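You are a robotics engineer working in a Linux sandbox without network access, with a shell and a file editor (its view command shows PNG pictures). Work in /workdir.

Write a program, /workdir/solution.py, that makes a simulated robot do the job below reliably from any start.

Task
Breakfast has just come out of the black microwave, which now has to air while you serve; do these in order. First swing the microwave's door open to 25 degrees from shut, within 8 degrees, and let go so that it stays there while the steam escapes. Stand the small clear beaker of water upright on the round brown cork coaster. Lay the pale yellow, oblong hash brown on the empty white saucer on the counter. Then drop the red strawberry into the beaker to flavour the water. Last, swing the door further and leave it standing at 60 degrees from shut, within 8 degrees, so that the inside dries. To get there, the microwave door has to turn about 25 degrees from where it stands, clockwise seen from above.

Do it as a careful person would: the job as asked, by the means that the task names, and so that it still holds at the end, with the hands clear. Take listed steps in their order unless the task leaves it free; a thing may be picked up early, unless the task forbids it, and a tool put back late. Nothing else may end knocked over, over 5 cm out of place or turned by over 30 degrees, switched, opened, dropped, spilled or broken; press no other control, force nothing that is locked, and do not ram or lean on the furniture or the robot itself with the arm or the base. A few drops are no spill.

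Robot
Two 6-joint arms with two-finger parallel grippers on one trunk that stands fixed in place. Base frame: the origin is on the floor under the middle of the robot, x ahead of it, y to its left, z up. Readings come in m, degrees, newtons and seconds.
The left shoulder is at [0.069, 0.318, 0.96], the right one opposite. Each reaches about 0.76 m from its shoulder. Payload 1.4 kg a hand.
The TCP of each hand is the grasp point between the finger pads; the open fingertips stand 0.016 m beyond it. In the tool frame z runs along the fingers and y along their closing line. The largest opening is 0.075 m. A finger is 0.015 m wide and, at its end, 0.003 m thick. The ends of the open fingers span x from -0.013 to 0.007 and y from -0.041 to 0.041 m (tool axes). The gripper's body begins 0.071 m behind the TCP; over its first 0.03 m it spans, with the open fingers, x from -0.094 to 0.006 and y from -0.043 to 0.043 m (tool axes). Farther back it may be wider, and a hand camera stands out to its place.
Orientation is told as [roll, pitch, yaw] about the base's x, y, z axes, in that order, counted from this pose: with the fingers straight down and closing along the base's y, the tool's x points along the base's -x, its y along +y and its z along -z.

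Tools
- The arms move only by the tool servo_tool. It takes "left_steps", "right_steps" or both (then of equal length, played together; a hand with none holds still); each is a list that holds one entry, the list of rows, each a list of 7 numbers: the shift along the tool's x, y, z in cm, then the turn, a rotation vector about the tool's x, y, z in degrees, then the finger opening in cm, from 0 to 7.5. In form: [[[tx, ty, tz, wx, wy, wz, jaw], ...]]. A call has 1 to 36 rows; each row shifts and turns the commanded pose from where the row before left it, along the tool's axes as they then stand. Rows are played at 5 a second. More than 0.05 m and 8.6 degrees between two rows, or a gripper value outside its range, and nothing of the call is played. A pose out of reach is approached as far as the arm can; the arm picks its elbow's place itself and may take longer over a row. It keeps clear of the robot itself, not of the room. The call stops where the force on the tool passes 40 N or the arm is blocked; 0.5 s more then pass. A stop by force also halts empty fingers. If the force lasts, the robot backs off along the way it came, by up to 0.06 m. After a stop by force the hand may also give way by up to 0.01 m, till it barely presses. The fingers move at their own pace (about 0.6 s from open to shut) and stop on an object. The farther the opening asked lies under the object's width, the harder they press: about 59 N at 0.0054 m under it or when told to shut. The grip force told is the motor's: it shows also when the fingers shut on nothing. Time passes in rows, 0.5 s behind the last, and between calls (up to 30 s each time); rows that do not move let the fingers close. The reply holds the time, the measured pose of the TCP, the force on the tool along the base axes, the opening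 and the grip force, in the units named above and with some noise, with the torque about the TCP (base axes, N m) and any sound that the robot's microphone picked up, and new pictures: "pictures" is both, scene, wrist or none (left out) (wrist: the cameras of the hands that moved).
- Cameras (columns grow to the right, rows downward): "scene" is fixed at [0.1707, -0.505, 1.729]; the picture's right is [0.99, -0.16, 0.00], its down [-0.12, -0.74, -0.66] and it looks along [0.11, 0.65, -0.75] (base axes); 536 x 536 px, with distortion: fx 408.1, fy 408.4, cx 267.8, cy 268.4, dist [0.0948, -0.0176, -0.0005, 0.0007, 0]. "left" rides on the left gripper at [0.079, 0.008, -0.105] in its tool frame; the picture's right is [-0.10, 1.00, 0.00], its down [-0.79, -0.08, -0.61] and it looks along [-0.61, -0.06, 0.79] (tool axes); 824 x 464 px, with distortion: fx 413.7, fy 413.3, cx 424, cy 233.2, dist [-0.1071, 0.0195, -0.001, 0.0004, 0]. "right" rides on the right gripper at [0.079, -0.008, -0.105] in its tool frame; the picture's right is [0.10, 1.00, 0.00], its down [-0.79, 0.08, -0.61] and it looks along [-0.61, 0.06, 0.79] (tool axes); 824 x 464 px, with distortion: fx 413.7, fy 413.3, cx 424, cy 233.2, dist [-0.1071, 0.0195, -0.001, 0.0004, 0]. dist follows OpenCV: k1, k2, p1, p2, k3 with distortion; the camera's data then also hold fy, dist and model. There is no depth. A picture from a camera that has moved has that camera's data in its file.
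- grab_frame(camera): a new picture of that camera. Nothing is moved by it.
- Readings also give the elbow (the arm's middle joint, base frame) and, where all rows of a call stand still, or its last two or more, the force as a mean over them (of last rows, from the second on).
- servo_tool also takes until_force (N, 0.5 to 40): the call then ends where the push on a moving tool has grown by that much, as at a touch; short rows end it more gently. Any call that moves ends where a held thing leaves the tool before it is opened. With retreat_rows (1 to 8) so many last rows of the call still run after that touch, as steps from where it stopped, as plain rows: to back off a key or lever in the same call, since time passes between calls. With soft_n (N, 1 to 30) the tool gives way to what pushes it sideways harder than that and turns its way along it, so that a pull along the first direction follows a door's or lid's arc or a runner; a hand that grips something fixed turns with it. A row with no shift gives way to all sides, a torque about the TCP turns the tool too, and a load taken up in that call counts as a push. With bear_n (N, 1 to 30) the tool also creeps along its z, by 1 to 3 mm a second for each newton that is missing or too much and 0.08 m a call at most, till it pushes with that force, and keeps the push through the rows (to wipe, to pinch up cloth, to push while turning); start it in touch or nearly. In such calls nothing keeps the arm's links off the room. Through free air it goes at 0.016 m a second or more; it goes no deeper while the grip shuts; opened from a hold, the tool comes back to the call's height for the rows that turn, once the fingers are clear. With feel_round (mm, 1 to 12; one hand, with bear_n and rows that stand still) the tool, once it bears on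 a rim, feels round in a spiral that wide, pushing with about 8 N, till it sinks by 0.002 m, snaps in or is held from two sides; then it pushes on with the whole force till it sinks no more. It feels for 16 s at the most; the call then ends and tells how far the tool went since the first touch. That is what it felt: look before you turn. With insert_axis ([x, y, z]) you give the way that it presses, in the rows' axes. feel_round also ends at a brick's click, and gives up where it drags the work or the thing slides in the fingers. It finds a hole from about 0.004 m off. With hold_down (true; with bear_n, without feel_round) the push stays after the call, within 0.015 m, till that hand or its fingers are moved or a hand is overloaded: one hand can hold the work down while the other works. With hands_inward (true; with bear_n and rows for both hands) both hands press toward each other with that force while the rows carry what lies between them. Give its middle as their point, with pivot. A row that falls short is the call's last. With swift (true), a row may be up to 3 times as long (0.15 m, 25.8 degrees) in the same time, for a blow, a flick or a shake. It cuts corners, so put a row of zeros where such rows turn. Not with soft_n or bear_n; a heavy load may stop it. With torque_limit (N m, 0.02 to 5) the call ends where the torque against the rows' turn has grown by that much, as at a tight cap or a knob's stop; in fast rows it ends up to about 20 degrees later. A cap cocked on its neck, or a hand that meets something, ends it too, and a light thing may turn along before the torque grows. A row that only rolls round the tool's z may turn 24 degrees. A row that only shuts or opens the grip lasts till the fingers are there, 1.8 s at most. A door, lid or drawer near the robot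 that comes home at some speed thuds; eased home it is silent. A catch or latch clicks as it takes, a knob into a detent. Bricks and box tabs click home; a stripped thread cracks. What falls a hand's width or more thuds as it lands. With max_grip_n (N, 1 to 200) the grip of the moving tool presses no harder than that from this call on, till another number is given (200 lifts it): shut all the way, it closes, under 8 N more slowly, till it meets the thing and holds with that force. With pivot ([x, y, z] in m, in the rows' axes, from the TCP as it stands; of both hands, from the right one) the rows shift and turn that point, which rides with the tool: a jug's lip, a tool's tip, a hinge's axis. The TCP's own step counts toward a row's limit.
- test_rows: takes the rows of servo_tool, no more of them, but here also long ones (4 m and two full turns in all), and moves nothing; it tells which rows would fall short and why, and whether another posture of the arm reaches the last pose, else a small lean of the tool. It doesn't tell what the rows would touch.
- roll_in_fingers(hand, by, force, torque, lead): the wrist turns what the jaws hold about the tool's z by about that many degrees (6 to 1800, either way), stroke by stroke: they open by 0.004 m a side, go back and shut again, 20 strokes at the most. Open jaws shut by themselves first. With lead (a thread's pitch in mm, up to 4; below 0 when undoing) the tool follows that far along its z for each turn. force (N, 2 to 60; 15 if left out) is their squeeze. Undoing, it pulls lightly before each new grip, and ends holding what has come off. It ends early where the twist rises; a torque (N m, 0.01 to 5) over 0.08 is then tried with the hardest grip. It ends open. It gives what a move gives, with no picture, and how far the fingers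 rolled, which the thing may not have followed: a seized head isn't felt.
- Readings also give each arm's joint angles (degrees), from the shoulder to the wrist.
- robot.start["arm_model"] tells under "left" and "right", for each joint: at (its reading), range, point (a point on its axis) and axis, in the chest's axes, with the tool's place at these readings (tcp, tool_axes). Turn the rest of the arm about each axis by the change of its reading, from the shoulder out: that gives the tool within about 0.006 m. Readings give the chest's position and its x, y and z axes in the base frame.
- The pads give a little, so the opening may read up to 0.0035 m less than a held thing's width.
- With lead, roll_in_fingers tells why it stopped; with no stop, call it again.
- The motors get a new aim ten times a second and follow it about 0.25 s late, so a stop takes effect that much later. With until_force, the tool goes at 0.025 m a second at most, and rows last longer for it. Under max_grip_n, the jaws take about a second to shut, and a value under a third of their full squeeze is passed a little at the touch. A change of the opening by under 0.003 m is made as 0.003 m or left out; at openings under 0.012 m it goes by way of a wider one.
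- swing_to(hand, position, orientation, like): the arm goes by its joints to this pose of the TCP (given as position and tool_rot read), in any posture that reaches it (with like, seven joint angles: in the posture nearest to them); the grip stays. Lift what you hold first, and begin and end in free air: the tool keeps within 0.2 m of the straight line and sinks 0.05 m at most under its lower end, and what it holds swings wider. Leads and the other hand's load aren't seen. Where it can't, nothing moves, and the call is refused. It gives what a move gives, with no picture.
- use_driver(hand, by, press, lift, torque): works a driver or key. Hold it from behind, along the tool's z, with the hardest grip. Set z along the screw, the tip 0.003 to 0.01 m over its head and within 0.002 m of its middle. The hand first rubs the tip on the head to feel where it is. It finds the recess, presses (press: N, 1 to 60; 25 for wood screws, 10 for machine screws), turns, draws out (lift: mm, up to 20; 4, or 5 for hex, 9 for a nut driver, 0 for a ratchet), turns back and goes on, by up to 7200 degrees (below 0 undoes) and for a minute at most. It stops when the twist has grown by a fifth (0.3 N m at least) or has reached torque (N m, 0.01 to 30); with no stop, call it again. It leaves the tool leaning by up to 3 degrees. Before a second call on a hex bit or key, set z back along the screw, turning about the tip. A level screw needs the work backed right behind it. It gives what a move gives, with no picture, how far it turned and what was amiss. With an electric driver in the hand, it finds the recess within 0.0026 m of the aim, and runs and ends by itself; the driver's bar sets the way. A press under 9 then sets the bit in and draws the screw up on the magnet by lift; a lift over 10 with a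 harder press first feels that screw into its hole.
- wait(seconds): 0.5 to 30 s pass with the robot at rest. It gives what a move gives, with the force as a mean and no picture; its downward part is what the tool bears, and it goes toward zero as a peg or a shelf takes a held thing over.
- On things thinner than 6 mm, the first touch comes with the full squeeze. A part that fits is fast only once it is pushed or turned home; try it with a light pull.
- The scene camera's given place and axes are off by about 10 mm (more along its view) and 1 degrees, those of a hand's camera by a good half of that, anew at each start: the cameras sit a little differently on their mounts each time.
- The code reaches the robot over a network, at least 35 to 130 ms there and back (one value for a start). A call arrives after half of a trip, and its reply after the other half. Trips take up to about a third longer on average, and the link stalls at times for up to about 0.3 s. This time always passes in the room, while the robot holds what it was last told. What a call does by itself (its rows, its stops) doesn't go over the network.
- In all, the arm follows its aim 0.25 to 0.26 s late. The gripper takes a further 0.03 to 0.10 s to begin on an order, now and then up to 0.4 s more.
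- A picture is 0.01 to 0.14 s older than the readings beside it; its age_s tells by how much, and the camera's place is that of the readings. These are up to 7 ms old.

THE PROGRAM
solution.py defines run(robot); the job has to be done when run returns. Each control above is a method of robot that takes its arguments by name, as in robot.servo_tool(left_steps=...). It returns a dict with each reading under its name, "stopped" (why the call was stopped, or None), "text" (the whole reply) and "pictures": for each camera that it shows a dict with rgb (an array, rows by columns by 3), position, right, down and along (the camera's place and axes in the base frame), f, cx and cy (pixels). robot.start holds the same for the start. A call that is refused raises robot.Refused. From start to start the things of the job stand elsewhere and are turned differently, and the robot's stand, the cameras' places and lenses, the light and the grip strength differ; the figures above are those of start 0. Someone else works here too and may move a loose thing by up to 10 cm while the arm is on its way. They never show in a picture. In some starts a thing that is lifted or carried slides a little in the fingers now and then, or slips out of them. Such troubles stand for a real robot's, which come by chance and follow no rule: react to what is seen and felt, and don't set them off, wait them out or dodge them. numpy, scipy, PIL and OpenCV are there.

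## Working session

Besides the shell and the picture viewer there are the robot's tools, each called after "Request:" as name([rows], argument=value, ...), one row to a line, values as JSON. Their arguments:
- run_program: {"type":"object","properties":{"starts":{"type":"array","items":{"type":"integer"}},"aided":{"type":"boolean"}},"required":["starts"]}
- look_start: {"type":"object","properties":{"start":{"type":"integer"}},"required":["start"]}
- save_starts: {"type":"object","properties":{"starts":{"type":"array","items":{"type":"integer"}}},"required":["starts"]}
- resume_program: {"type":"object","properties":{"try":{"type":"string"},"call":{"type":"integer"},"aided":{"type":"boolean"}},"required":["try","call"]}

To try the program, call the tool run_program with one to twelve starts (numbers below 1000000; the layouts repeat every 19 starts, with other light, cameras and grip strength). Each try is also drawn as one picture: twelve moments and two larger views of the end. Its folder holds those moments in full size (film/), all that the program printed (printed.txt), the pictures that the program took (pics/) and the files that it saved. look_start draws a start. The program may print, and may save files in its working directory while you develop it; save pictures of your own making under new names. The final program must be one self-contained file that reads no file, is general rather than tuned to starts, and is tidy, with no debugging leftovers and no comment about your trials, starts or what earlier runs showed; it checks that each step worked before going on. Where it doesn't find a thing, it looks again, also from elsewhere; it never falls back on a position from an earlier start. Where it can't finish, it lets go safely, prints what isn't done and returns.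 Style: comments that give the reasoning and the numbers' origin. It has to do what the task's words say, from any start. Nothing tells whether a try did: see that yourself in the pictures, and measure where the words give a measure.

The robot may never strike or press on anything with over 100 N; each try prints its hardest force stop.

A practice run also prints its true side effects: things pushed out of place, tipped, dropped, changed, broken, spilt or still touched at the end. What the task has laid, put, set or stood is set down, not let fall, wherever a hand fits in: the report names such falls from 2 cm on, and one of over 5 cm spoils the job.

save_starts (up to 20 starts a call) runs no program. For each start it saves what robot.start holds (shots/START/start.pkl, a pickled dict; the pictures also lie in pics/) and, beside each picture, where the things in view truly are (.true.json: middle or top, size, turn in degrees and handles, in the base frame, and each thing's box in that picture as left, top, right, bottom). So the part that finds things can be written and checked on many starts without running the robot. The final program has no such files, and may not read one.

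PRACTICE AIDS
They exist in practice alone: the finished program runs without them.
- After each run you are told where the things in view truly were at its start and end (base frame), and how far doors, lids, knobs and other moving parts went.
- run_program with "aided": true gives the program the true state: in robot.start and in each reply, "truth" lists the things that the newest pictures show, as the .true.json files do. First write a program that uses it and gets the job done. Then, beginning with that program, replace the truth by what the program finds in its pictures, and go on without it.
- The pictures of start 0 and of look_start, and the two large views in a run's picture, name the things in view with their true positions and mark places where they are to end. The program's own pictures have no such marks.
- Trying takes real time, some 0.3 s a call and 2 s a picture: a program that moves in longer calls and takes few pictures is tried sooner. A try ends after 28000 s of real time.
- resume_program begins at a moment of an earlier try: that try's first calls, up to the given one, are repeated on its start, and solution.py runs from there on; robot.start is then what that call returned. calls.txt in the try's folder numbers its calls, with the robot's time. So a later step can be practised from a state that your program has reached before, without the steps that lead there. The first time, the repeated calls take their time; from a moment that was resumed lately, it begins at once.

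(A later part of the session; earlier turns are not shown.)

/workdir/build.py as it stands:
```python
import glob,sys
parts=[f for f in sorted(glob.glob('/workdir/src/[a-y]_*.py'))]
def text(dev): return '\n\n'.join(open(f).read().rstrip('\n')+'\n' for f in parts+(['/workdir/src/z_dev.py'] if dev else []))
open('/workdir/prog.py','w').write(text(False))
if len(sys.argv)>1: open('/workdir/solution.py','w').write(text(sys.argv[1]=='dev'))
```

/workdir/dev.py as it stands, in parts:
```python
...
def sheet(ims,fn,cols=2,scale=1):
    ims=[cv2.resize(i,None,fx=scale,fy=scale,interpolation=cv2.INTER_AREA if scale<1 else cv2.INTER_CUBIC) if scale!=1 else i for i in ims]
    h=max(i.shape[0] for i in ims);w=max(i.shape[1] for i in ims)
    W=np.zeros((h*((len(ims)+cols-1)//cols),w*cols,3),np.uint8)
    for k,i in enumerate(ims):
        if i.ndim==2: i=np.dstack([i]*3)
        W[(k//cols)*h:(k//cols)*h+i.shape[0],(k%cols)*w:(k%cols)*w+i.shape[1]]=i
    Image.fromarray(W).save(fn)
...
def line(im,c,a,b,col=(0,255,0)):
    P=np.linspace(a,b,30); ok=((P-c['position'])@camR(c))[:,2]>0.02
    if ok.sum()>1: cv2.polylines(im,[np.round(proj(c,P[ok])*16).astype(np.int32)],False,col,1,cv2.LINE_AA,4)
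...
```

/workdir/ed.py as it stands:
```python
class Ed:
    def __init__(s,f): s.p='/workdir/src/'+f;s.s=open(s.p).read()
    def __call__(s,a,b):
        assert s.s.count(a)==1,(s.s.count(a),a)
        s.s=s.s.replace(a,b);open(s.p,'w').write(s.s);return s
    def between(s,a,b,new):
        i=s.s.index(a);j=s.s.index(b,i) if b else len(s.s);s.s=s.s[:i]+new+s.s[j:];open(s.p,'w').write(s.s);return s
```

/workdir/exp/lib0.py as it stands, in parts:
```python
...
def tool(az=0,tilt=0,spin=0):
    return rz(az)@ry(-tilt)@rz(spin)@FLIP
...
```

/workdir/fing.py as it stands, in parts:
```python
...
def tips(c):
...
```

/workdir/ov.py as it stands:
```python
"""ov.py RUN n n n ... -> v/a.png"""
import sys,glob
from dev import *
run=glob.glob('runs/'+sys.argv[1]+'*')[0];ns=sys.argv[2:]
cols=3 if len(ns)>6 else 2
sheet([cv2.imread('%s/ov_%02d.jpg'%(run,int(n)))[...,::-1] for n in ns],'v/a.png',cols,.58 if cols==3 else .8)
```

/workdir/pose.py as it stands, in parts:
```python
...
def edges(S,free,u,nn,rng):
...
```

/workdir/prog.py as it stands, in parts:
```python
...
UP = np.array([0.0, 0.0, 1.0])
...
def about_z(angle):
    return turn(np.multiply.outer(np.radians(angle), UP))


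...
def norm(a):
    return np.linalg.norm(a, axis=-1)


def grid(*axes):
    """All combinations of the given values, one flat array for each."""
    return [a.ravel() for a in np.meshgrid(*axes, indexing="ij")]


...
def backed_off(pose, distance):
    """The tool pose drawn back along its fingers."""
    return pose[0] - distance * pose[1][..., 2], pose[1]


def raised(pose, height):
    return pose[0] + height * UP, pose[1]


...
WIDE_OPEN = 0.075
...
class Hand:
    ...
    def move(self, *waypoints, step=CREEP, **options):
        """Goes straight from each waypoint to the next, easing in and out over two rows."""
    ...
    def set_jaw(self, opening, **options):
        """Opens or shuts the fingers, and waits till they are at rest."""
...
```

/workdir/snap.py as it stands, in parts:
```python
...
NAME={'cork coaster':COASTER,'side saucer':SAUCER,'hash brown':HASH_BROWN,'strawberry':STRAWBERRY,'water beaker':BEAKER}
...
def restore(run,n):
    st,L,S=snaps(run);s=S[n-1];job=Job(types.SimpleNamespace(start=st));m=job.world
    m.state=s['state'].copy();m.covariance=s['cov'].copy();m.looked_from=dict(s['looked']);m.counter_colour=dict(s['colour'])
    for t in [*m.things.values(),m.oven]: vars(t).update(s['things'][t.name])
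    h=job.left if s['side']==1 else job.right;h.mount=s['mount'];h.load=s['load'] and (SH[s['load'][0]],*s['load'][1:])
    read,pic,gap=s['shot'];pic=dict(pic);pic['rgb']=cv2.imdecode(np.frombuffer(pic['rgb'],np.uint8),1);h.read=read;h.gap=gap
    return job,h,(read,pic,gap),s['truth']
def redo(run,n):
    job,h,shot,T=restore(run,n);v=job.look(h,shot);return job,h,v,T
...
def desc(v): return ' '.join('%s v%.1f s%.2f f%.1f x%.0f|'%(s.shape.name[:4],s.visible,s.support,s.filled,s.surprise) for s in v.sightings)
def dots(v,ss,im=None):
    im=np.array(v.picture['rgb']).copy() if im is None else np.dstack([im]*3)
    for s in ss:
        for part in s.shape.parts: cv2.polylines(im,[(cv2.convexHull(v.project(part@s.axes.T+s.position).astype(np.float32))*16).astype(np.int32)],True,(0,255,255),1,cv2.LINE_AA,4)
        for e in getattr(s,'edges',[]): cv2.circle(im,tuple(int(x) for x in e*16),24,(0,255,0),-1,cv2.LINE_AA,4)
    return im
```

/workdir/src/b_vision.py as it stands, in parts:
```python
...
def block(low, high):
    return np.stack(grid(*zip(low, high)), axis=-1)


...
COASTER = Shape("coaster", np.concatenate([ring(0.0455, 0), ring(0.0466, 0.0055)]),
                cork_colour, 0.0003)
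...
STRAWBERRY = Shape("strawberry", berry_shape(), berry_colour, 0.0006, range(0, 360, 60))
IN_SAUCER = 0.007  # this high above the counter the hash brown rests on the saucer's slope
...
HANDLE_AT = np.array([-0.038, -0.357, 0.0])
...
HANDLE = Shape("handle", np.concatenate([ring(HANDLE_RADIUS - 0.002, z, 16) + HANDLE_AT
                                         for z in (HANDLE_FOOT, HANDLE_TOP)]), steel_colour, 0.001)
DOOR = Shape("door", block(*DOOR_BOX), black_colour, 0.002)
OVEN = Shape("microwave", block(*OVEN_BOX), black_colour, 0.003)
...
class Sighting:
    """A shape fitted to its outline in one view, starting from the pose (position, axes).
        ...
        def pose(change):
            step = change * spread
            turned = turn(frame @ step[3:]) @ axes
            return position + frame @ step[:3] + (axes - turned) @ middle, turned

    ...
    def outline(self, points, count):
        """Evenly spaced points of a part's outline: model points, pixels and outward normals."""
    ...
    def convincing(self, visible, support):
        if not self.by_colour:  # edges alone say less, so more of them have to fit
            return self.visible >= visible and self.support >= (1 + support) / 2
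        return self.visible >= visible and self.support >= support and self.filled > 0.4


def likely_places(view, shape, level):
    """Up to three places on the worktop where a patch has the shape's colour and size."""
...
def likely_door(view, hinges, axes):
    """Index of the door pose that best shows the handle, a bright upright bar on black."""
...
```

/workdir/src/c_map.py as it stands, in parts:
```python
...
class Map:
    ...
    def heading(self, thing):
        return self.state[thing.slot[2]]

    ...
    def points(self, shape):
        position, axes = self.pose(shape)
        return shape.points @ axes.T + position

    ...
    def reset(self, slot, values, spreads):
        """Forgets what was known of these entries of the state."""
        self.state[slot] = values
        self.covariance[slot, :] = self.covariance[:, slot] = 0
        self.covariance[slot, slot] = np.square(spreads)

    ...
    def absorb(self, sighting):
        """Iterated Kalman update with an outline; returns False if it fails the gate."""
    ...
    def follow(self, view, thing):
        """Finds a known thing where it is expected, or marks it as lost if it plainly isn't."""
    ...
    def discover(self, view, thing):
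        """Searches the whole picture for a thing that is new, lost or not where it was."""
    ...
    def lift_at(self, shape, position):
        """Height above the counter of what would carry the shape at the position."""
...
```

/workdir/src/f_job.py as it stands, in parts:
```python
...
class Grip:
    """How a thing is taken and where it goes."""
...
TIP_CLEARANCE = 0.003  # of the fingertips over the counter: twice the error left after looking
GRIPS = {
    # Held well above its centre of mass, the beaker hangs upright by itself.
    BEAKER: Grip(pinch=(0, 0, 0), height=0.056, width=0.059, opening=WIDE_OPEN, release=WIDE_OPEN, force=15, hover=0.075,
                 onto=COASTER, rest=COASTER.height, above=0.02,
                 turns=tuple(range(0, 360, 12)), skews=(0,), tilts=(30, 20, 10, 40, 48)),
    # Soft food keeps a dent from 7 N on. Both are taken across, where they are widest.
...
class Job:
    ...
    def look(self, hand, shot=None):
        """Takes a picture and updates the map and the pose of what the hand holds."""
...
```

```bash
cd /workdir && for s in 0 3; do sed -n '/>> pick_up straw/,/RED/p' runs/007_start$s/log.txt | sed -E 's/ F \[/ F[/; s/ \[0\.[0-9 .-]+\] err/ err/' | cut -c1-230 | grep -vE 'n1 jaw|n[3-9] jaw5' | tail -19; done; grep -E 'HELD|JAW' runs/007_start0/log.txt | sed -E 's/.*HELD/HELD/' | head -14
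```

```text
LOOK 27 r lev 0.8503 door 23.6 stra v1.0 s1.00 f1.0 x3[-1, 0]|  
JAW 0 right true [ 0.5279 -0.0423  0.8699] h34 t30 lean0 z-level 0.0196
 #115 t202.5 r n2 jaw0.0 [ 0.5328 -0.0445  0.8666] err [ 2.7  0.1 -0.9] 0.2 F[-5.4, -2.8, -0.9] gap 0.0313 5.3 {'max_grip_n': 3.0}  
 #116 t203.4 r n2 jaw0.0 [ 0.5329 -0.0446  0.8664] err [ 2.8 -0.  -1.1] 0.2 F[-4.0, -1.5, -0.2] gap 0.0313 5.7 {'max_grip_n': 3.0}  
>> set_down 
 #117 t205.2 r n6 jaw0.0 [ 0.5333 -0.0459  0.8855] err [ 0.3 -1.4 -5.9] 0.7 F[-6.4, -2.5, -1.9] gap 0.0313 5.5   
LOOK 28 r lev 0.8503 door 23.6   HELD strawberry [ 0.1 -0.2 25.2] rot [ 3. -8. 34.] v0.6 s0.90 true [array([-4., -4.,  2.])]
 #121 t213.9 r n26 jaw0.0 err [-0.6  0.6 -1. ] 0.4 F[4.3, 5.3, 2.6] gap 0.0313 5.7   
LOOK 29 r lev 0.8503 door 23.6 sauc v0.8 s0.61 f1.1 x1[-1, -1]| beak v0.8 s1.00 f1.7 x2[2, 2]| hash v1.0 s1.00 f0.8 x4[7, 16]|  HELD strawberry [-3.1 -0.1 28.8] rot [  6. -17.  32.] v0.6 s0.90 true [array([-8., -6.,  3.])]
>> let_go 
 #123 t216.8 r n4 jaw0.0 err [-0.5  0.5  4. ] 0.6 F[-5.6, -11.1, -5.2] gap 0.0313 6.0   
 #126 t219.9 r n5 jaw0.0 err [-0.2  0.6  0.3] 0.1 F[1.1, 0.5, 1.9] gap 0.0313 6.0   
JAW 0.044 right true [0.3509 0.123  0.9532] h36 t34 lean-1 z-level 0.1029
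 #127 t221.1 r n2 jaw4.4 err [ 0.3  0.4 -3.3] 0.2 F[-0.5, 0.3, 1.1] gap 0.0435 0.0   
 #128 t223.2 r n8 jaw4.4 err [ -2.3  -3.7 -12.9] 2.3 F[-2.6, -5.2, -6.1] gap 0.0435 0.1   
 #129 t229.4 r n2 jaw7.5 err [ -4.5  -6.7 -18.5] 3.5 F[-0.6, -1.4, -2.1] gap 0.0435 0.0   
>> confirm 
LOOK 30 r lev 0.8499 door 23.6 coas v0.4 s0.93 f0.4 x4[1, 0]| sauc v0.6 s0.85 f1.5 x3[-1, -3]| hash v1.0 s1.00 f0.8 x4[7, 15]| LOST ['strawberry'] 
RED 0.094
JAW 0 left true [0.3343 0.0643 0.8702] h12 t30 lean-0 z-level 0.0201
 #99 t185.1 l n2 jaw0.0 err [ 0.1 -0.9 -0.5] 0.2 F[-2.0, 1.9, 0.4] gap 0.0313 6.0 {'max_grip_n': 3.0}  
 #100 t186.1 l n2 jaw0.0 err [ 0.1 -0.9 -0.5] 0.2 F[-1.7, 1.8, -0.3] gap 0.0313 5.0 {'max_grip_n': 3.0}  
>> set_down 
 #101 t187.8 l n6 jaw0.0 err [-1.7  1.9 -3.6] 0.7 F[0.2, 0.6, -3.0] gap 0.0313 5.6   
LOOK 25 l lev 0.8503 door 26.1 coas v0.5 s1.00 f0.9 x1[0, 1]| beak v0.5 s0.97 f0.4 x10[-1, -1]|  HELD strawberry [ 5.3  0.1 21.5] rot [  -7.   -0. -168.] v0.6 s0.95 true [array([-0., -0.,  2.])]
 #104 t194.4 l n18 jaw0.0 err [ 0.1 -0.7 -0. ] 0.3 F[3.2, -3.2, 1.3] gap 0.0313 4.9   
LOOK 26 l lev 0.8504 door 26.0 sauc v0.5 s0.85 f0.4 x1[-3, -3]| hash v1.0 s0.92 f0.9 x19[0, -1]| beak v0.9 s0.79 f0.5 x8[1, 1]|  HELD strawberry [ 7.   0.4 17.8] rot [  -0.    3. -171.] v0.6 s0.86 true [array([ 3., -0.,  1.])]
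>> let_go 
 #106 t196.9 l n4 jaw0.0 err [-0.  -0.   2.2] 0.3 F[-2.1, -0.2, 1.2] gap 0.0313 5.2   
 #108 t199.3 l n5 jaw0.0 err [0.5 0.4 1.5] 0.2 F[1.4, -3.0, 2.2] gap 0.0313 5.4   
JAW 0.044 left true [0.3852 0.1422 0.9491] h15 t34 lean-2 z-level 0.0987
 #109 t200.5 l n2 jaw4.4 err [0.5 0.3 0.1] 0.4 F[-1.3, 0.5, 1.1] gap 0.0422 0.1   
 #110 t201.5 l n2 jaw4.4 err [0.5 0.3 0.1] 0.4 F[-1.2, 0.2, 0.9] gap 0.0422 0.0   
 #111 t203.7 l n8 jaw4.4 err [-3.6  2.1 -7.3] 1.7 F[0.4, 1.8, -3.7] gap 0.0422 0.0   
 #112 t209.5 l n2 jaw7.5 err [-3.5  1.8 -4.8] 1.5 F[0.5, 1.7, -3.1] gap 0.0425 0.0   
>> confirm 
LOOK 27 l lev 0.8502 door 26.0 coas v0.4 s0.91 f0.8 x4[-1, 0]| sauc v0.9 s0.86 f0.6 x6[-3, -4]| hash v1.0 s0.98 f1.0 x16[1, 2]| LOST ['strawberry'] 
RED 0.004
JAW 0 left true [0.4329 0.4595 0.9881] h-1 t65 lean-0 z-level 0.1388
JAW 0.042 left true [0.2895 0.511  0.9895] h-11 t65 lean0 z-level 0.1402
JAW 0 right true [ 0.4281 -0.0187  0.9077] h12 t30 lean-0 z-level 0.0570
HELD beaker [26.1  0.7 50.4] rot [-0.  0.  0.] v0.9 s0.98 true [array([-3., -2., -1.])]
HELD beaker [26.   0.5 50.8] rot [-0.  0.  0.] v0.9 s0.98 true [array([-2., -0., -2.])]
JAW 0.075 right true [0.3571 0.1245 0.9153] h12 t30 lean0 z-level 0.0647
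JAW 0 left true [0.464  0.2257 0.8703] h-1 t0 lean0 z-level 0.0197
HELD hash brown [ 8.2 -0.  21.9] rot [ 0. -4. -1.] v0.7 s0.78 true [array([-0., -0.,  1.])]
HELD hash brown [ 7.1 -0.9 25.4] rot [ -3.  -4. -79.] v0.8 s0.90 true [array([ 1., -1.,  4.])]
JAW 0.063 left true [0.4017 0.3076 0.8844] h-84 t9 lean0 z-level 0.0341
JAW 0 right true [ 0.5279 -0.0423  0.8699] h34 t30 lean0 z-level 0.0196
HELD strawberry [ 0.1 -0.2 25.2] rot [ 3. -8. 34.] v0.6 s0.90 true [array([-4., -4.,  2.])]
HELD strawberry [-3.1 -0.1 28.8] rot [  6. -17.  32.] v0.6 s0.90 true [array([-8., -6.,  3.])]
JAW 0.044 right true [0.3509 0.123  0.9532] h36 t34 lean-1 z-level 0.1029
```

```bash
cd /workdir && sed -n '/RED/,$p' runs/007_start0/log.txt | grep -v '^ #' | cut -c1-150 | head -16; python ov.py 007_start0 23 24 28 29 31 32 33 34 35
```

```text
RED 0.094
>> pull_door 
LOOK 31 l lev 0.8500 door 23.6 hand v0.8 s0.78 f0.8 x0| door v0.4 s0.79 f0.7 x4| LOST ['strawberry'] 
JAW 0 left true [0.3007 0.5119 0.9904] h35 t75 lean-0 z-level 0.1404
JAW 0.042 left true [0.1573 0.6807 0.9969] h13 t76 lean0 z-level 0.1469
LOOK 32 l lev 0.8499 door 59.7 sauc v1.0 s0.73 f0.5 x3[166, 151]| LOST ['strawberry'] 
>> see_door 
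>> inspect 
LOOK 33 l lev 0.8499 door 59.7  LOST ['strawberry'] 
LOOK 34 l lev 0.8499 door 59.7  LOST ['strawberry'] 
LOOK 35 l lev 0.8499 door 59.7  LOST ['strawberry'] 
!! see_door the door's handle is not where it should be
>> see_door 
>> inspect 
LOOK 36 l lev 0.8499 door 59.7  LOST ['strawberry'] 
LOOK 37 l lev 0.8499 door 59.7  LOST ['strawberry'] 
```

View /workdir/v/a.png

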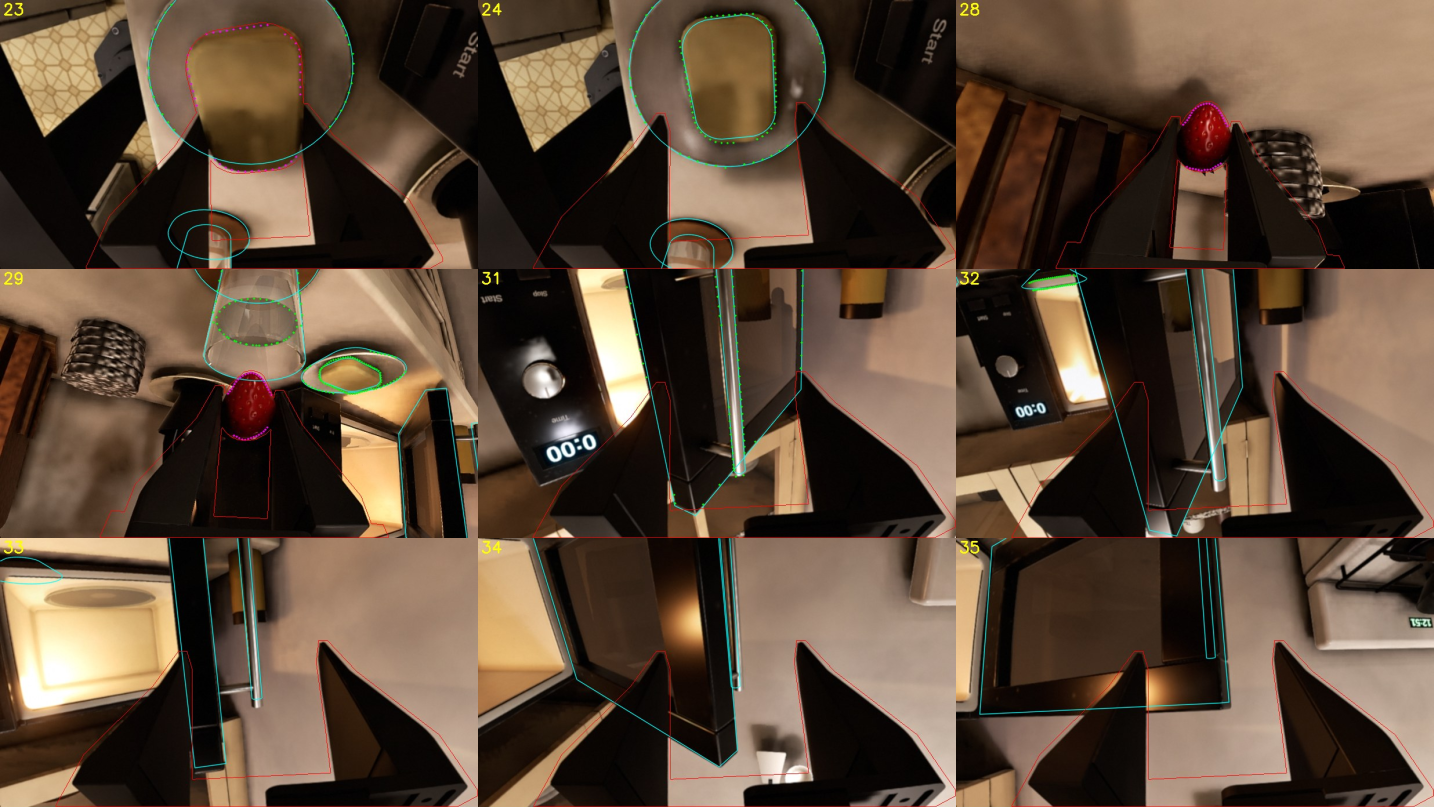

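```bash
cd /workdir && python - <<'E'
from ed import Ed
e=Ed('c_map.py')
e.between("    def follow_microwave(self","    def take_in",'''    def door_doubt(self):
        return np.sqrt(self.covariance[self.oven.slot[3], self.oven.slot[3]])

    def sight_handle(self, view):
        """The handle where it stands before the black door, or else by its edges."""
        if self.oven.known:
            doubt = 3 * self.door_doubt()
            angles = self.door_angle + np.linspace(-doubt, doubt, 1 + 2 * int(doubt / 0.4))
            axes = about_z(self.heading(self.oven) - angles)
            hinges = self.place(OVEN) + np.zeros((len(axes), 3))
        else:
            # The door is shut at first and faces the robot roughly, somewhere at its left.
            feet = grid(np.arange(0.3, 0.6, 0.006), np.arange(0.3, 0.7, 0.003), [self.level])
            hinges = np.stack(feet, axis=-1) - HANDLE_AT
            axes = np.broadcast_to(np.eye(3), (len(hinges), 3, 3))
        best = likely_door(view, hinges, axes)
        return Sighting(view, HANDLE, hinges[best], axes[best], SEARCH_SPREAD * [1, 1, 1, 1, 1, 0], reach=9)

    def sight_door(self, view):
        """The dark outline of the door (while shut, of the whole box) that fits best."""
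        shape = OVEN if self.door_angle < 1 else DOOR
        hinge, axes = self.pose(shape)
        count = int(2.5 * self.door_doubt() / 1.5)  # 1.5 degrees move the free edge by 0.01 m
        spread = SEARCH_SPREAD * [1, 1, 1, 0, 0, 0.08]
        return max((Sighting(view, shape, hinge, about_z(1.5 * step) @ axes, spread, reach=16)
                    for step in range(-count, count + 1)), key=lambda sighting: sighting.merit)

    def follow_microwave(self, view):
        """Measures the door's angle by its handle and by its outline."""
        oven = self.oven
        handle = self.sight_handle(view)
        if handle.convincing(0.3 if oven.known else 0.6, 0.7):
            if not oven.known:
                self.reset(oven.slot, [*handle.position[:2], 0, 0], [0.05, 0.05, 4.0, 0.0])
            oven.fresh = self.absorb(handle)
            oven.known = oven.known or oven.fresh
        if oven.known:
            body = self.sight_door(view)
            if body.convincing(0.15, 0.5) if oven.fresh else body.convincing(0.25, 0.7):
                oven.fresh = (self.absorb(body) and self.door_doubt() < 1.2) or oven.fresh

''')
e('"""The handle where it stands before the black door, or else by its edges."""','"""The handle, where it stands bright before the black door."""')
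e('''        turning = 0.4 * (len(shape.headings) > 1)
        spread = np.array([0.012, 0.012, 0.004, 0.02, 0.02, turning])
''','''        spread = SEARCH_SPREAD * [1, 1, 1, 1, 1, len(shape.headings) > 1]
''')
e("class Thing:","""# How far an outline may be shifted and turned (rad) from where it is first tried.
SEARCH_SPREAD = np.array([0.012, 0.012, 0.004, 0.02, 0.02, 0.4])


class Thing:""")
e('''    def discover(self, view, thing):
        """Searches the whole picture for a thing that is new, lost or not where it was."""
        shape = thing.shape
        sightings = [self.sight(view, shape, place + self.lift_at(shape, place) * UP, shape.headings)
                     for place in likely_places(view, shape, self.level)]
        sightings = [sighting for sighting in sightings if sighting.convincing(0.7, 0.72)]
''','''    def discover(self, view, thing, support):
        """Searches the whole picture for a thing that is new, lost or not where it was."""
        shape = thing.shape
        sightings = [self.sight(view, shape, place + self.lift_at(shape, place) * UP, shape.headings)
                     for place in likely_places(view, shape, self.level) if view.steepness(place) > 24]
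        sightings = [sighting for sighting in sightings if sighting.convincing(0.7, support)]
''')
e('''            if thing.known:
                sighting = self.follow(view, thing)
                if sighting.visible > 0.7''','''            # Seen more flatly than this, a dish is a sliver that fits any bright line.
            if thing.known and view.steepness(self.place(thing.shape)) > 17:
                sighting = self.follow(view, thing)
                if sighting.visible > 0.7''')
e('''            if not thing.fresh:
                self.discover(view, thing)
''','''            if not thing.fresh:  # it takes more to move a thing whose place isn't seen empty
                self.discover(view, thing, 0.72 if thing in missed or not thing.known else 0.85)
''')
e=Ed('b_vision.py')
e('''    @staticmethod
    def sample(''','''    def steepness(self, point):
        """The angle at which the camera looks down on the point."""
        sight = self.camera[0] - point
        return np.degrees(np.arcsin(sight[2] / norm(sight)))

    @staticmethod
    def sample(''')
e("IN_SAUCER = 0.007  # this high above the counter the hash brown rests on the saucer's slope","IN_SAUCER = 0.013  # this high above the counter the hash brown rests in the saucer")
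e=Ed('f_job.py')
e("    above: float  #","    tips: float  # the least height of the fingertips over that\n    above: float  #")
e("rest=COASTER.height, above","rest=COASTER.height, tips=0, above")
e("rest=IN_SAUCER, above=0.03","rest=IN_SAUCER, tips=0, above=0.025")
e("release=0.044","release=0.041")
e("BEAKER.height - 0.004, above=0.02,","BEAKER.height, tips=0.011, above=0.016,")
e("    STRAWBERRY: Grip(","    # Fingertips that open inside the beaker would wedge in it, so they stay above its rim.\n    STRAWBERRY: Grip(")
e('''        tips = block([-0.005, -grip.opening / 2, 0.016], [0.007, grip.opening / 2, 0.016]) - grip.pinch
        height = np.maximum(grip.height, TIP_CLEARANCE - (axes[..., 2, :] @ tips.T).min(axis=-1))
        return (place + np.multiply.outer(shifts, turned[:, 0]) + np.multiply.outer(height, UP)
                - axes @ grip.pinch), axes
''','''        position = place + np.multiply.outer(shifts, turned[:, 0]) + grip.height * UP - axes @ grip.pinch
        return tips_above((position, axes), grip.opening, place[2] + TIP_CLEARANCE)
''')
e('''        return goal + middle[2] * UP - tool @ (position + axes @ middle), tool
''','''        pose = goal + middle[2] * UP - tool @ (position + axes @ middle), tool
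        return tips_above(pose, GRIPS[shape].release, goal[2] + GRIPS[shape].tips)
''')
e('''def cheapest(''','''def tips_above(pose, opening, height):
    """The tool poses, raised if need be to keep the fingertips at this height."""
    corners = block([-0.005, -opening / 2, 0.016], [0.007, opening / 2, 0.016])
    lowest = pose[0][..., 2] + (pose[1][..., 2, :] @ corners.T).min(axis=-1)
    return pose[0] + np.multiply.outer(np.maximum(height - lowest, 0), UP), pose[1]


def cheapest(''')
e('''        hand.move(backed_off(release, grip.hover))
        hand.set_jaw(WIDE_OPEN)
''','''        hand.move(backed_off(release, grip.hover))
        hand.set_jaw(WIDE_OPEN)
        if hand.gap < WIDE_OPEN - 0.005:  # the fingers are wedged in the beaker: put it back
            hand.move(raised(release, -0.003), step=0.004)
            hand.set_jaw(0.015)
            hand.move(raised(release, grip.hover))
            hand.set_jaw(WIDE_OPEN)
''')
e('''        spread = np.array([0.006, 0.001, 0.006, 0.01, swing, swing])
        fits = [Sighting(view, shape, tcp + tool @ position, start, spread, frame=tool, reach=reach,
''','''        # The berry's small outline says little about its distance, so it may only sink.
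        spread = np.array([0.0007 if shape is STRAWBERRY else 0.004, 0.001, 0.005, 0.01, swing, swing])
        forward = np.cross(tool[:, 1], UP) / norm(tool[:2, 1])
        frame = np.stack([forward, tool[:, 1], np.cross(forward, tool[:, 1])], axis=-1)
        fits = [Sighting(view, shape, tcp + tool @ position, start, spread, frame=frame, reach=reach,
''')
E
python build.py; cat >> snap.py <<'E'
def held_err(job,h,T):
    sh,p,A=h.load;n=[k for k in NAME if NAME[k] is sh][0]
    return ((np.array(T[n]['centre'])-h.pose[0]-h.pose[1]@(p+A@(sh.points.min(0)+sh.points.max(0))/2))*1000).round()
E
python - <<'E'
from snap import *
for run,ns in(('007_start0',(28,29)),('007_start3',(25,26))):
    load=None
    for n in ns:
        job,h,shot,T=restore(run,n)
        if load: h.load=load
        before=held_err(job,h,T);v=job.look(h,shot);load=h.load;print(run,n,before,held_err(job,h,T),v.held.support,h.load[1])
for n in (8,9,31,32,33,34,35,36,37,38,39):
    job,h,v,T=redo('007_start0',n);m=job.world;b=m.sight_door(v);print(n,m.oven.fresh,'%.1f +-%.1f'%(m.door_angle,m.door_doubt()),desc(v),'  body %.2f %.2f %.2f'%(b.visible,b.support,b.filled))
E
```

```text
007_start0 28 [ 0. -1. -1.] [-0. -0.  0.] 0.8157894736842105 [ 0.0056 -0.0014  0.0206]
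007_start0 29 [ 0.  0. -2.] [-1.  1. -0.] 0.7948717948717948 [ 0.0063 -0.002   0.0207]
007_start3 25 [ 2.  0. -1.] [2. 0. 1.] 0.8888888888888888 [ 0.0059 -0.0002  0.0197]
007_start3 26 [ 2. -1. -0.] [ 2. -1.  1.] 0.8333333333333334 [ 0.0058 -0.      0.0193]
8 True 0.0 +-0.0 hand v0.9 s1.00 f0.9 x3|   body 0.11 0.00 0.00
9 True 23.0 +-0.5 sauc v0.5 s0.97 f1.1 x0| hand v0.8 s1.00 f0.8 x0| door v0.3 s0.82 f0.7 x13|   body 0.27 0.82 0.69
31 True 23.6 +-0.4 hand v0.8 s0.78 f0.8 x0| door v0.4 s0.75 f0.7 x3|   body 0.44 0.79 0.69
32 False 59.7 +-2.0    body 0.41 0.38 0.68
33 False 59.7 +-2.0    body 0.50 0.59 0.98
34 True 59.8 +-0.5 door v0.5 s0.79 f0.9 x0|   body 0.53 0.79 0.86
35 False 60.7 +-1.2 door v0.6 s0.92 f0.9 x4|   body 0.61 0.95 0.86
36 False 61.4 +-1.7 door v0.6 s0.92 f0.9 x3|   body 0.61 0.92 0.87
37 True 60.0 +-0.6 door v0.5 s0.82 f0.9 x0|   body 0.53 0.79 0.85
38 True 59.4 +-0.5 door v0.6 s0.90 f0.8 x6|   body 0.62 0.90 0.83
39 True 59.4 +-0.5 door v0.6 s0.90 f0.8 x6|   body 0.62 0.90 0.83
```

```bash
cd /workdir && python - <<'E'
from snap import *
ims=[]
for n in (9,32,33,34):
    job,h,v,T=redo('007_start0',n);m=job.world;b=m.sight_door(v);ims.append(dots(v,[b]));print(b.position-m.place(OVEN),m.state[m.oven.slot])
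print(T['microwave door'])
sheet(ims,'v/a.png',2,.7)
E
```

```text
[ 0.0009  0.0017 -0.0001] [ 0.4819  0.8174 -1.1178 22.9978]
[-0.0009  0.0045  0.0003] [ 0.4862  0.8188 -1.4317 59.7167]
[-0.0033 -0.0009  0.0025] [ 0.4863  0.8186 -1.4368 59.7167]
[-0.0002 -0.0003 -0.0001] [ 0.4861  0.8185 -1.4292 59.8163]
{'name': 'microwave door', 'centre': [0.318, 0.713, 1.006], 'handles': [[0.148, 0.678, 1.006]], 'moves': 'turns', 'axis': [0.0, 0.0, -1.0], 'pivot': [0.479, 0.818, 1.0], 'now': 61.0, 'shut_open': [0.0, 100.0]}
```

View /workdir/v/a.png

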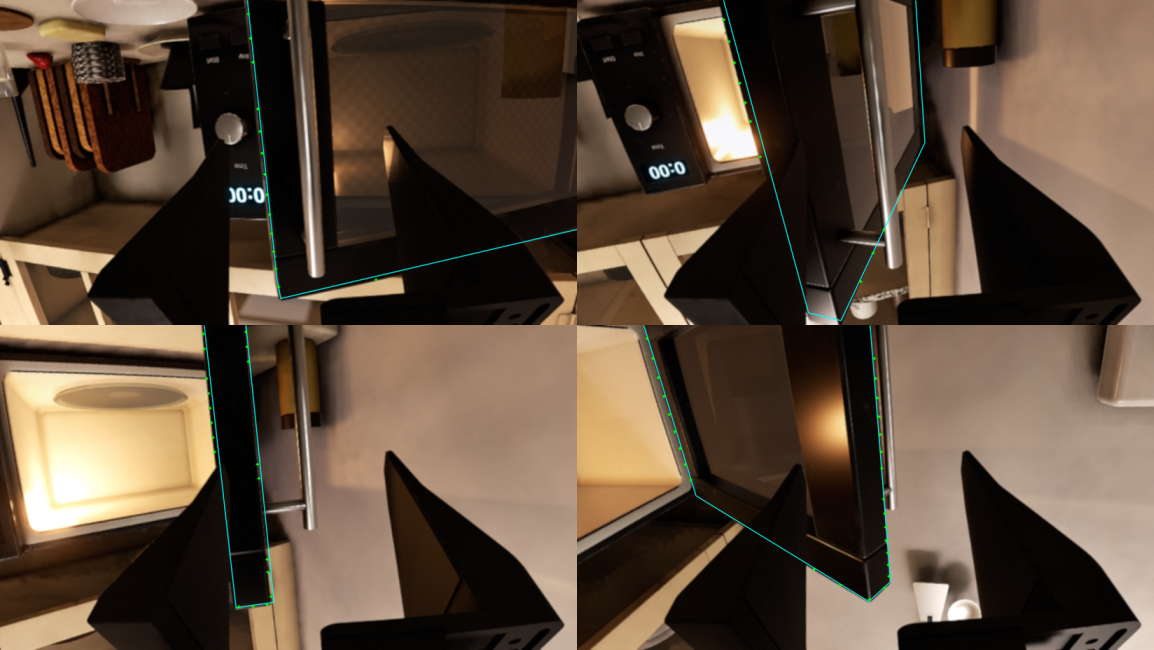

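```bash
cd /workdir && python - <<'E'
from snap import *
for n in (9,31,32,33,34,35):
    job,h,v,T=redo('007_start0',n);m=job.world;hinge,axes=m.pose(DOOR);o=[]
    for bc in (1,0):
        o.append(' '.join('%.2f'%Sighting(v,DOOR,hinge,about_z(a)@axes,SEARCH_SPREAD*[.3,.3,1,0,0,.04],reach=16,by_colour=bc).support for a in (-12,-8,-4,-1.5,0,1.5,4,8,12)))
    print(n,' | '.join(o))
E
```

```text
9 0.71 0.64 0.75 0.81 0.82 0.71 0.50 0.50 0.50 | 0.80 1.00 0.94 1.00 1.00 0.95 0.85 0.95 0.81
31 0.64 0.23 0.38 0.81 0.81 0.82 0.28 0.24 0.30 | 0.86 0.68 0.94 0.93 0.92 0.96 0.48 0.52 0.84
32 0.28 0.00 0.00 0.40 0.36 0.41 0.00 0.00 0.00 | 0.94 0.77 0.90 0.88 1.00 1.00 0.68 0.83 0.65
33 0.00 0.00 0.27 0.00 0.66 0.66 0.00 0.00 0.00 | 0.54 0.60 0.80 0.72 1.00 0.89 0.64 0.59 0.57
34 0.29 0.29 0.30 0.66 0.79 0.79 0.36 0.35 0.33 | 0.57 0.46 0.79 0.71 0.97 0.97 0.91 0.86 0.71
35 0.88 0.88 0.92 0.95 0.92 0.92 0.91 0.64 0.61 | 0.90 0.95 0.95 0.95 0.97 0.95 1.00 0.94 0.91
```

```bash
cd /workdir && python - <<'E'
from ed import Ed
e=Ed('c_map.py')
e("if body.convincing(0.15, 0.5) if oven.fresh else body.convincing(0.25, 0.7):","if body.convincing(0.15 if oven.fresh else 0.25, 0.55):")
E
python build.py dev; tail -qn1 runs/007*/log.txt
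```

```text
END 1048s
END 975s
```

Request:
run_program(starts=[3,6,9,13], aided=true)

```text
start 3: the program ran to its end; ended at 243 s after 124 calls; force stops 0; side effects: none; picture: runs/008_start3/film.png
truly, at the start (base frame, m): microwave door middle [0.493, 0.626, 1.006], turned to 0.0 degrees (shut 0.0, open 100.0); water beaker middle [0.368, -0.081, 0.89], turned -82.0 degrees; cork coaster middle [0.397, 0.144, 0.853], turned 168.0 degrees; hash brown middle [0.495, 0.19, 0.858], turned -81.0 degrees; side saucer middle [0.405, 0.329, 0.863], turned -3.0 degrees; strawberry middle [0.347, 0.066, 0.865], turned -168.0 degrees; microwave start button middle [0.477, 0.355, 0.901], slid to -0.0 (shut 0.0, open 0.002); microwave stop button middle [0.477, 0.399, 0.901], slid to -0.0 (shut 0.0, open 0.002); microwave time dial middle [0.468, 0.377, 1.012], turned to 0.0 degrees (shut 0.0, open 330.0); funnel middle [0.633, -0.287, 0.97], turned -90.0 degrees; saucer middle [0.65, 0.206, 0.863], turned -80.0 degrees; stone coaster middle [0.588, 0.053, 0.888], turned -90.0 degrees; stone coaster middle [0.588, 0.053, 0.877], turned -90.0 degrees; stone coaster middle [0.589, 0.051, 0.899], turned -90.0 degrees; stone coaster middle [0.588, 0.051, 0.91], turned -90.0 degrees; stone coaster middle [0.589, 0.05, 0.866], turned -90.0 degrees
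truly, at the end (base frame, m): microwave door middle [0.319, 0.712, 1.006], turned to 60.7 degrees (shut 0.0, open 100.0); water beaker middle [0.399, 0.147, 0.896], turned -82.0 degrees; cork coaster middle [0.397, 0.144, 0.853], turned 168.0 degrees; hash brown middle [0.404, 0.329, 0.873], turned -88.0 degrees; side saucer middle [0.405, 0.329, 0.863], turned -3.0 degrees; strawberry middle [0.406, 0.145, 0.904], turned -167.0 degrees; toothpick canister middle [0.385, 0.865, 0.925], turned -90.0 degrees; kettle lid middle [-0.225, 0.4, 1.06], turned -90.0 degrees; stove kettle middle [-0.237, 0.39, 1.034], turned -140.0 degrees; funnel middle [0.633, -0.287, 0.97], turned -90.0 degrees
truly, parts that move: microwave door turns from 0 (shut) to 100 (open) degrees: 0 at the start, 0 to 60.7 on the way, 60.7 at the end; microwave start button slides from 0 (shut) to 2 (open) mm: -0 at the start, -0 to -0 on the way, -0 at the end; microwave stop button slides from 0 (shut) to 2 (open) mm: -0 at the start, -0 to -0 on the way, -0 at the end; microwave time dial turns from 0 (shut) to 330 (open) degrees: 0 at the start, 0 to 0 on the way, 0 at the end; microwave turntable turns from 0 (shut) to 90 (open) degrees: 0 at the start, 0 to 0 on the way, 0 at the end

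start 6: the program ran to its end; ended at 57 s after 39 calls; force stops 0; side effects: none; picture: runs/008_start6/film.png
truly, at the start (base frame, m): microwave door middle [0.493, 0.626, 1.006], turned to 0.0 degrees (shut 0.0, open 100.0); water beaker middle [0.465, -0.097, 0.89], turned -16.0 degrees; cork coaster middle [0.419, 0.064, 0.853], turned -53.0 degrees; hash brown middle [0.534, 0.091, 0.858], turned 81.0 degrees; side saucer middle [0.399, 0.257, 0.863], turned -129.0 degrees; strawberry middle [0.546, -0.034, 0.865], turned 123.0 degrees; microwave start button middle [0.477, 0.355, 0.901], slid to -0.0 (shut 0.0, open 0.002); microwave stop button middle [0.477, 0.399, 0.901], slid to -0.0 (shut 0.0, open 0.002); microwave time dial middle [0.468, 0.377, 1.012], turned to 0.0 degrees (shut 0.0, open 330.0); funnel middle [0.668, -0.273, 0.97], turned -90.0 degrees; stone coaster middle [0.624, 0.067, 0.888], turned -90.0 degrees; stone coaster middle [0.624, 0.067, 0.877], turned -90.0 degrees; stone coaster middle [0.624, 0.065, 0.91], turned -90.0 degrees; stone coaster middle [0.625, 0.065, 0.899], turned -90.0 degrees; stone coaster middle [0.625, 0.064, 0.866], turned -90.0 degrees; stone coaster middle [0.627, 0.064, 0.855], turned -90.0 degrees
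truly, at the end (base frame, m): microwave door middle [0.493, 0.626, 1.006], turned to 0.0 degrees (shut 0.0, open 100.0); water beaker middle [0.465, -0.097, 0.89], turned -16.0 degrees; cork coaster middle [0.419, 0.064, 0.853], turned -53.0 degrees; hash brown middle [0.534, 0.091, 0.858], turned 81.0 degrees; side saucer middle [0.399, 0.257, 0.863], turned -129.0 degrees; strawberry middle [0.546, -0.034, 0.865], turned 123.0 degrees; microwave time dial middle [0.468, 0.377, 1.012], turned to 0.0 degrees (shut 0.0, open 330.0); microwave stop button middle [0.477, 0.399, 0.901], slid to -0.0 (shut 0.0, open 0.002); microwave start button middle [0.477, 0.355, 0.901], slid to -0.0 (shut 0.0, open 0.002); microwave turntable middle [0.651, 0.618, 0.898], turned to 0.0 degrees (shut 0.0, open 90.0); saucer middle [0.62, 0.464, 1.301], turned -73.0 degrees; saucer middle [0.62, 0.464, 1.31], turned -7.0 degrees; saucer middle [0.62, 0.464, 1.319], turned -56.0 degrees; saucer middle [0.685, 0.22, 0.863], turned -80.0 degrees; coffee dripper middle [0.69, 0.218, 0.946], turned -20.0 degrees; toothpick canister middle [0.385, 0.865, 0.925], turned -90.0 degrees
truly, parts that move: microwave door turns from 0 (shut) to 100 (open) degrees: 0 at the start, 0 to 0 on the way, 0 at the end; microwave start button slides from 0 (shut) to 2 (open) mm: -0 at the start, -0 to -0 on the way, -0 at the end; microwave stop button slides from 0 (shut) to 2 (open) mm: -0 at the start, -0 to -0 on the way, -0 at the end; microwave time dial turns from 0 (shut) to 330 (open) degrees: 0 at the start, 0 to 0 on the way, 0 at the end; microwave turntable turns from 0 (shut) to 90 (open) degrees: 0 at the start, 0 to 0 on the way, 0 at the end
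Trouble: the door's handle is not in front of the hand
Trouble: the door's handle is not in front of the hand
Trouble: the door's handle is not in front of the hand
Trouble: the door's handle is not in front of the hand
Trouble: the door's handle is not in front of the hand
Trouble: the door's handle is not in front of the hand
Not done: the door at 25 degrees, the beaker on the coaster, the hash brown on the saucer, the strawberry in the beaker, the door at 60 degrees

start 9: the program ran to its end; ended at 296 s after 171 calls; force stops 0; side effects: none; picture: runs/008_start9/film.png
truly, at the start (base frame, m): microwave door middle [0.493, 0.626, 1.006], turned to -0.0 degrees (shut 0.0, open 100.0); water beaker middle [0.42, -0.089, 0.89], turned 129.0 degrees; cork coaster middle [0.377, 0.081, 0.853], turned -86.0 degrees; hash brown middle [0.547, 0.18, 0.858], turned -90.0 degrees; side saucer middle [0.402, 0.267, 0.863], turned 55.0 degrees; strawberry middle [0.427, 0.002, 0.865], turned -29.0 degrees; toothpick canister middle [0.385, 0.865, 0.925], turned -90.0 degrees; microwave stop button middle [0.477, 0.399, 0.901], slid to -0.0 (shut 0.0, open 0.002); microwave start button middle [0.477, 0.355, 0.901], slid to -0.0 (shut 0.0, open 0.002); microwave time dial middle [0.468, 0.377, 1.012], turned to 0.0 degrees (shut 0.0, open 330.0); jute shopping bag middle [0.414, -0.68, 0.805], turned -90.0 degrees
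truly, at the end (base frame, m): microwave door middle [0.318, 0.712, 1.006], turned to 60.8 degrees (shut 0.0, open 100.0); water beaker middle [0.375, 0.081, 0.896], turned 129.0 degrees; cork coaster middle [0.377, 0.081, 0.853], turned -86.0 degrees; hash brown middle [0.398, 0.268, 0.871], turned 161.0 degrees; side saucer middle [0.402, 0.267, 0.863], turned 55.0 degrees; strawberry middle [0.377, 0.087, 0.904], turned -81.0 degrees; toothpick canister middle [0.385, 0.865, 0.925], turned -90.0 degrees; kettle lid middle [-0.225, 0.4, 1.06], turned -90.0 degrees; stove kettle middle [-0.237, 0.39, 1.034], turned -140.0 degrees
truly, parts that move: microwave door turns from 0 (shut) to 100 (open) degrees: -0 at the start, -0 to 60.8 on the way, 60.8 at the end; microwave stop button slides from 0 (shut) to 2 (open) mm: -0 at the start, -0 to -0 on the way, -0 at the end; microwave start button slides from 0 (shut) to 2 (open) mm: -0 at the start, -0 to -0 on the way, -0 at the end; microwave time dial turns from 0 (shut) to 330 (open) degrees: 0 at the start, 0 to 0 on the way, 0 at the end; microwave turntable turns from 0 (shut) to 90 (open) degrees: 0 at the start, 0 to 0 on the way, 0 at the end
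Trouble: the door's handle is not in front of the hand
Trouble: the door's handle is not in front of the hand
Trouble: the door's handle is not in front of the hand
Trouble: the left arm was stopped: stopped in row 32 (left hand): the held thing left the tool; the commanded pose is now the measured one

start 13: the program ran to its end; ended at 505 s after 301 calls; force stops 0; side effects: none; picture: runs/008_start13/film.png
truly, at the start (base frame, m): microwave door middle [0.493, 0.626, 1.006], turned to 0.0 degrees (shut 0.0, open 100.0); water beaker middle [0.466, -0.064, 0.89], turned 164.0 degrees; cork coaster middle [0.357, 0.0, 0.853], turned 103.0 degrees; hash brown middle [0.541, 0.18, 0.858], turned -90.0 degrees; side saucer middle [0.395, 0.274, 0.863], turned -10.0 degrees; strawberry middle [0.431, 0.094, 0.865], turned -26.0 degrees; microwave stop button middle [0.477, 0.399, 0.901], slid to -0.0 (shut 0.0, open 0.002); microwave time dial middle [0.468, 0.377, 1.012], turned to 0.0 degrees (shut 0.0, open 330.0); saucer middle [0.676, 0.22, 0.863], turned -80.0 degrees; stone coaster middle [0.614, 0.067, 0.888], turned -90.0 degrees; stone coaster middle [0.614, 0.067, 0.877], turned -90.0 degrees; stone coaster middle [0.614, 0.065, 0.91], turned -90.0 degrees; stone coaster middle [0.615, 0.065, 0.899], turned -90.0 degrees; stone coaster middle [0.615, 0.064, 0.866], turned -90.0 degrees; stone coaster middle [0.617, 0.064, 0.855], turned -90.0 degrees; coffee dripper middle [0.681, 0.218, 0.946], turned -20.0 degrees
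truly, at the end (base frame, m): microwave door middle [0.411, 0.638, 1.006], turned to 24.8 degrees (shut 0.0, open 100.0); water beaker middle [0.478, -0.055, 0.89], turned -33.0 degrees; cork coaster middle [0.357, 0.0, 0.853], turned 103.0 degrees; hash brown middle [0.541, 0.18, 0.858], turned -90.0 degrees; side saucer middle [0.395, 0.274, 0.863], turned -10.0 degrees; strawberry middle [0.431, 0.094, 0.865], turned -26.0 degrees; stone coaster middle [0.614, 0.065, 0.91], turned -90.0 degrees; stone coaster middle [0.615, 0.065, 0.899], turned -90.0 degrees; stone coaster middle [0.614, 0.067, 0.888], turned -90.0 degrees; stone coaster middle [0.614, 0.067, 0.877], turned -90.0 degrees; stone coaster middle [0.615, 0.064, 0.866], turned -90.0 degrees; stone coaster middle [0.617, 0.064, 0.855], turned -90.0 degrees; microwave time dial middle [0.468, 0.377, 1.012], turned to 0.0 degrees (shut 0.0, open 330.0); microwave start button middle [0.477, 0.355, 0.901], slid to -0.0 (shut 0.0, open 0.002); microwave stop button middle [0.477, 0.399, 0.901], slid to -0.0 (shut 0.0, open 0.002); serving board middle [0.736, -0.024, 0.987], turned -90.0 degrees
truly, parts that move: microwave door turns from 0 (shut) to 100 (open) degrees: 0 at the start, 0 to 24.8 on the way, 24.8 at the end; microwave stop button slides from 0 (shut) to 2 (open) mm: -0 at the start, -0 to -0 on the way, -0 at the end; microwave time dial turns from 0 (shut) to 330 (open) degrees: 0 at the start, 0 to 0 on the way, 0 at the end; microwave start button slides from 0 (shut) to 2 (open) mm: -0 at the start, -0 to -0 on the way, -0 at the end; microwave turntable turns from 0 (shut) to 90 (open) degrees: 0 at the start, 0 to 0 on the way, 0 at the end
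Trouble: the coaster is not under the hand
Trouble: the coaster is not under the hand
Trouble: the coaster is not to be seen past the beaker
Trouble: the coaster is not to be seen past the beaker
Trouble: the coaster is not under the hand
Trouble: the coaster is not to be seen past the beaker
Not done: the beaker on the coaster, the hash brown on the saucer, the strawberry in the beaker, the door at 60 degrees
```

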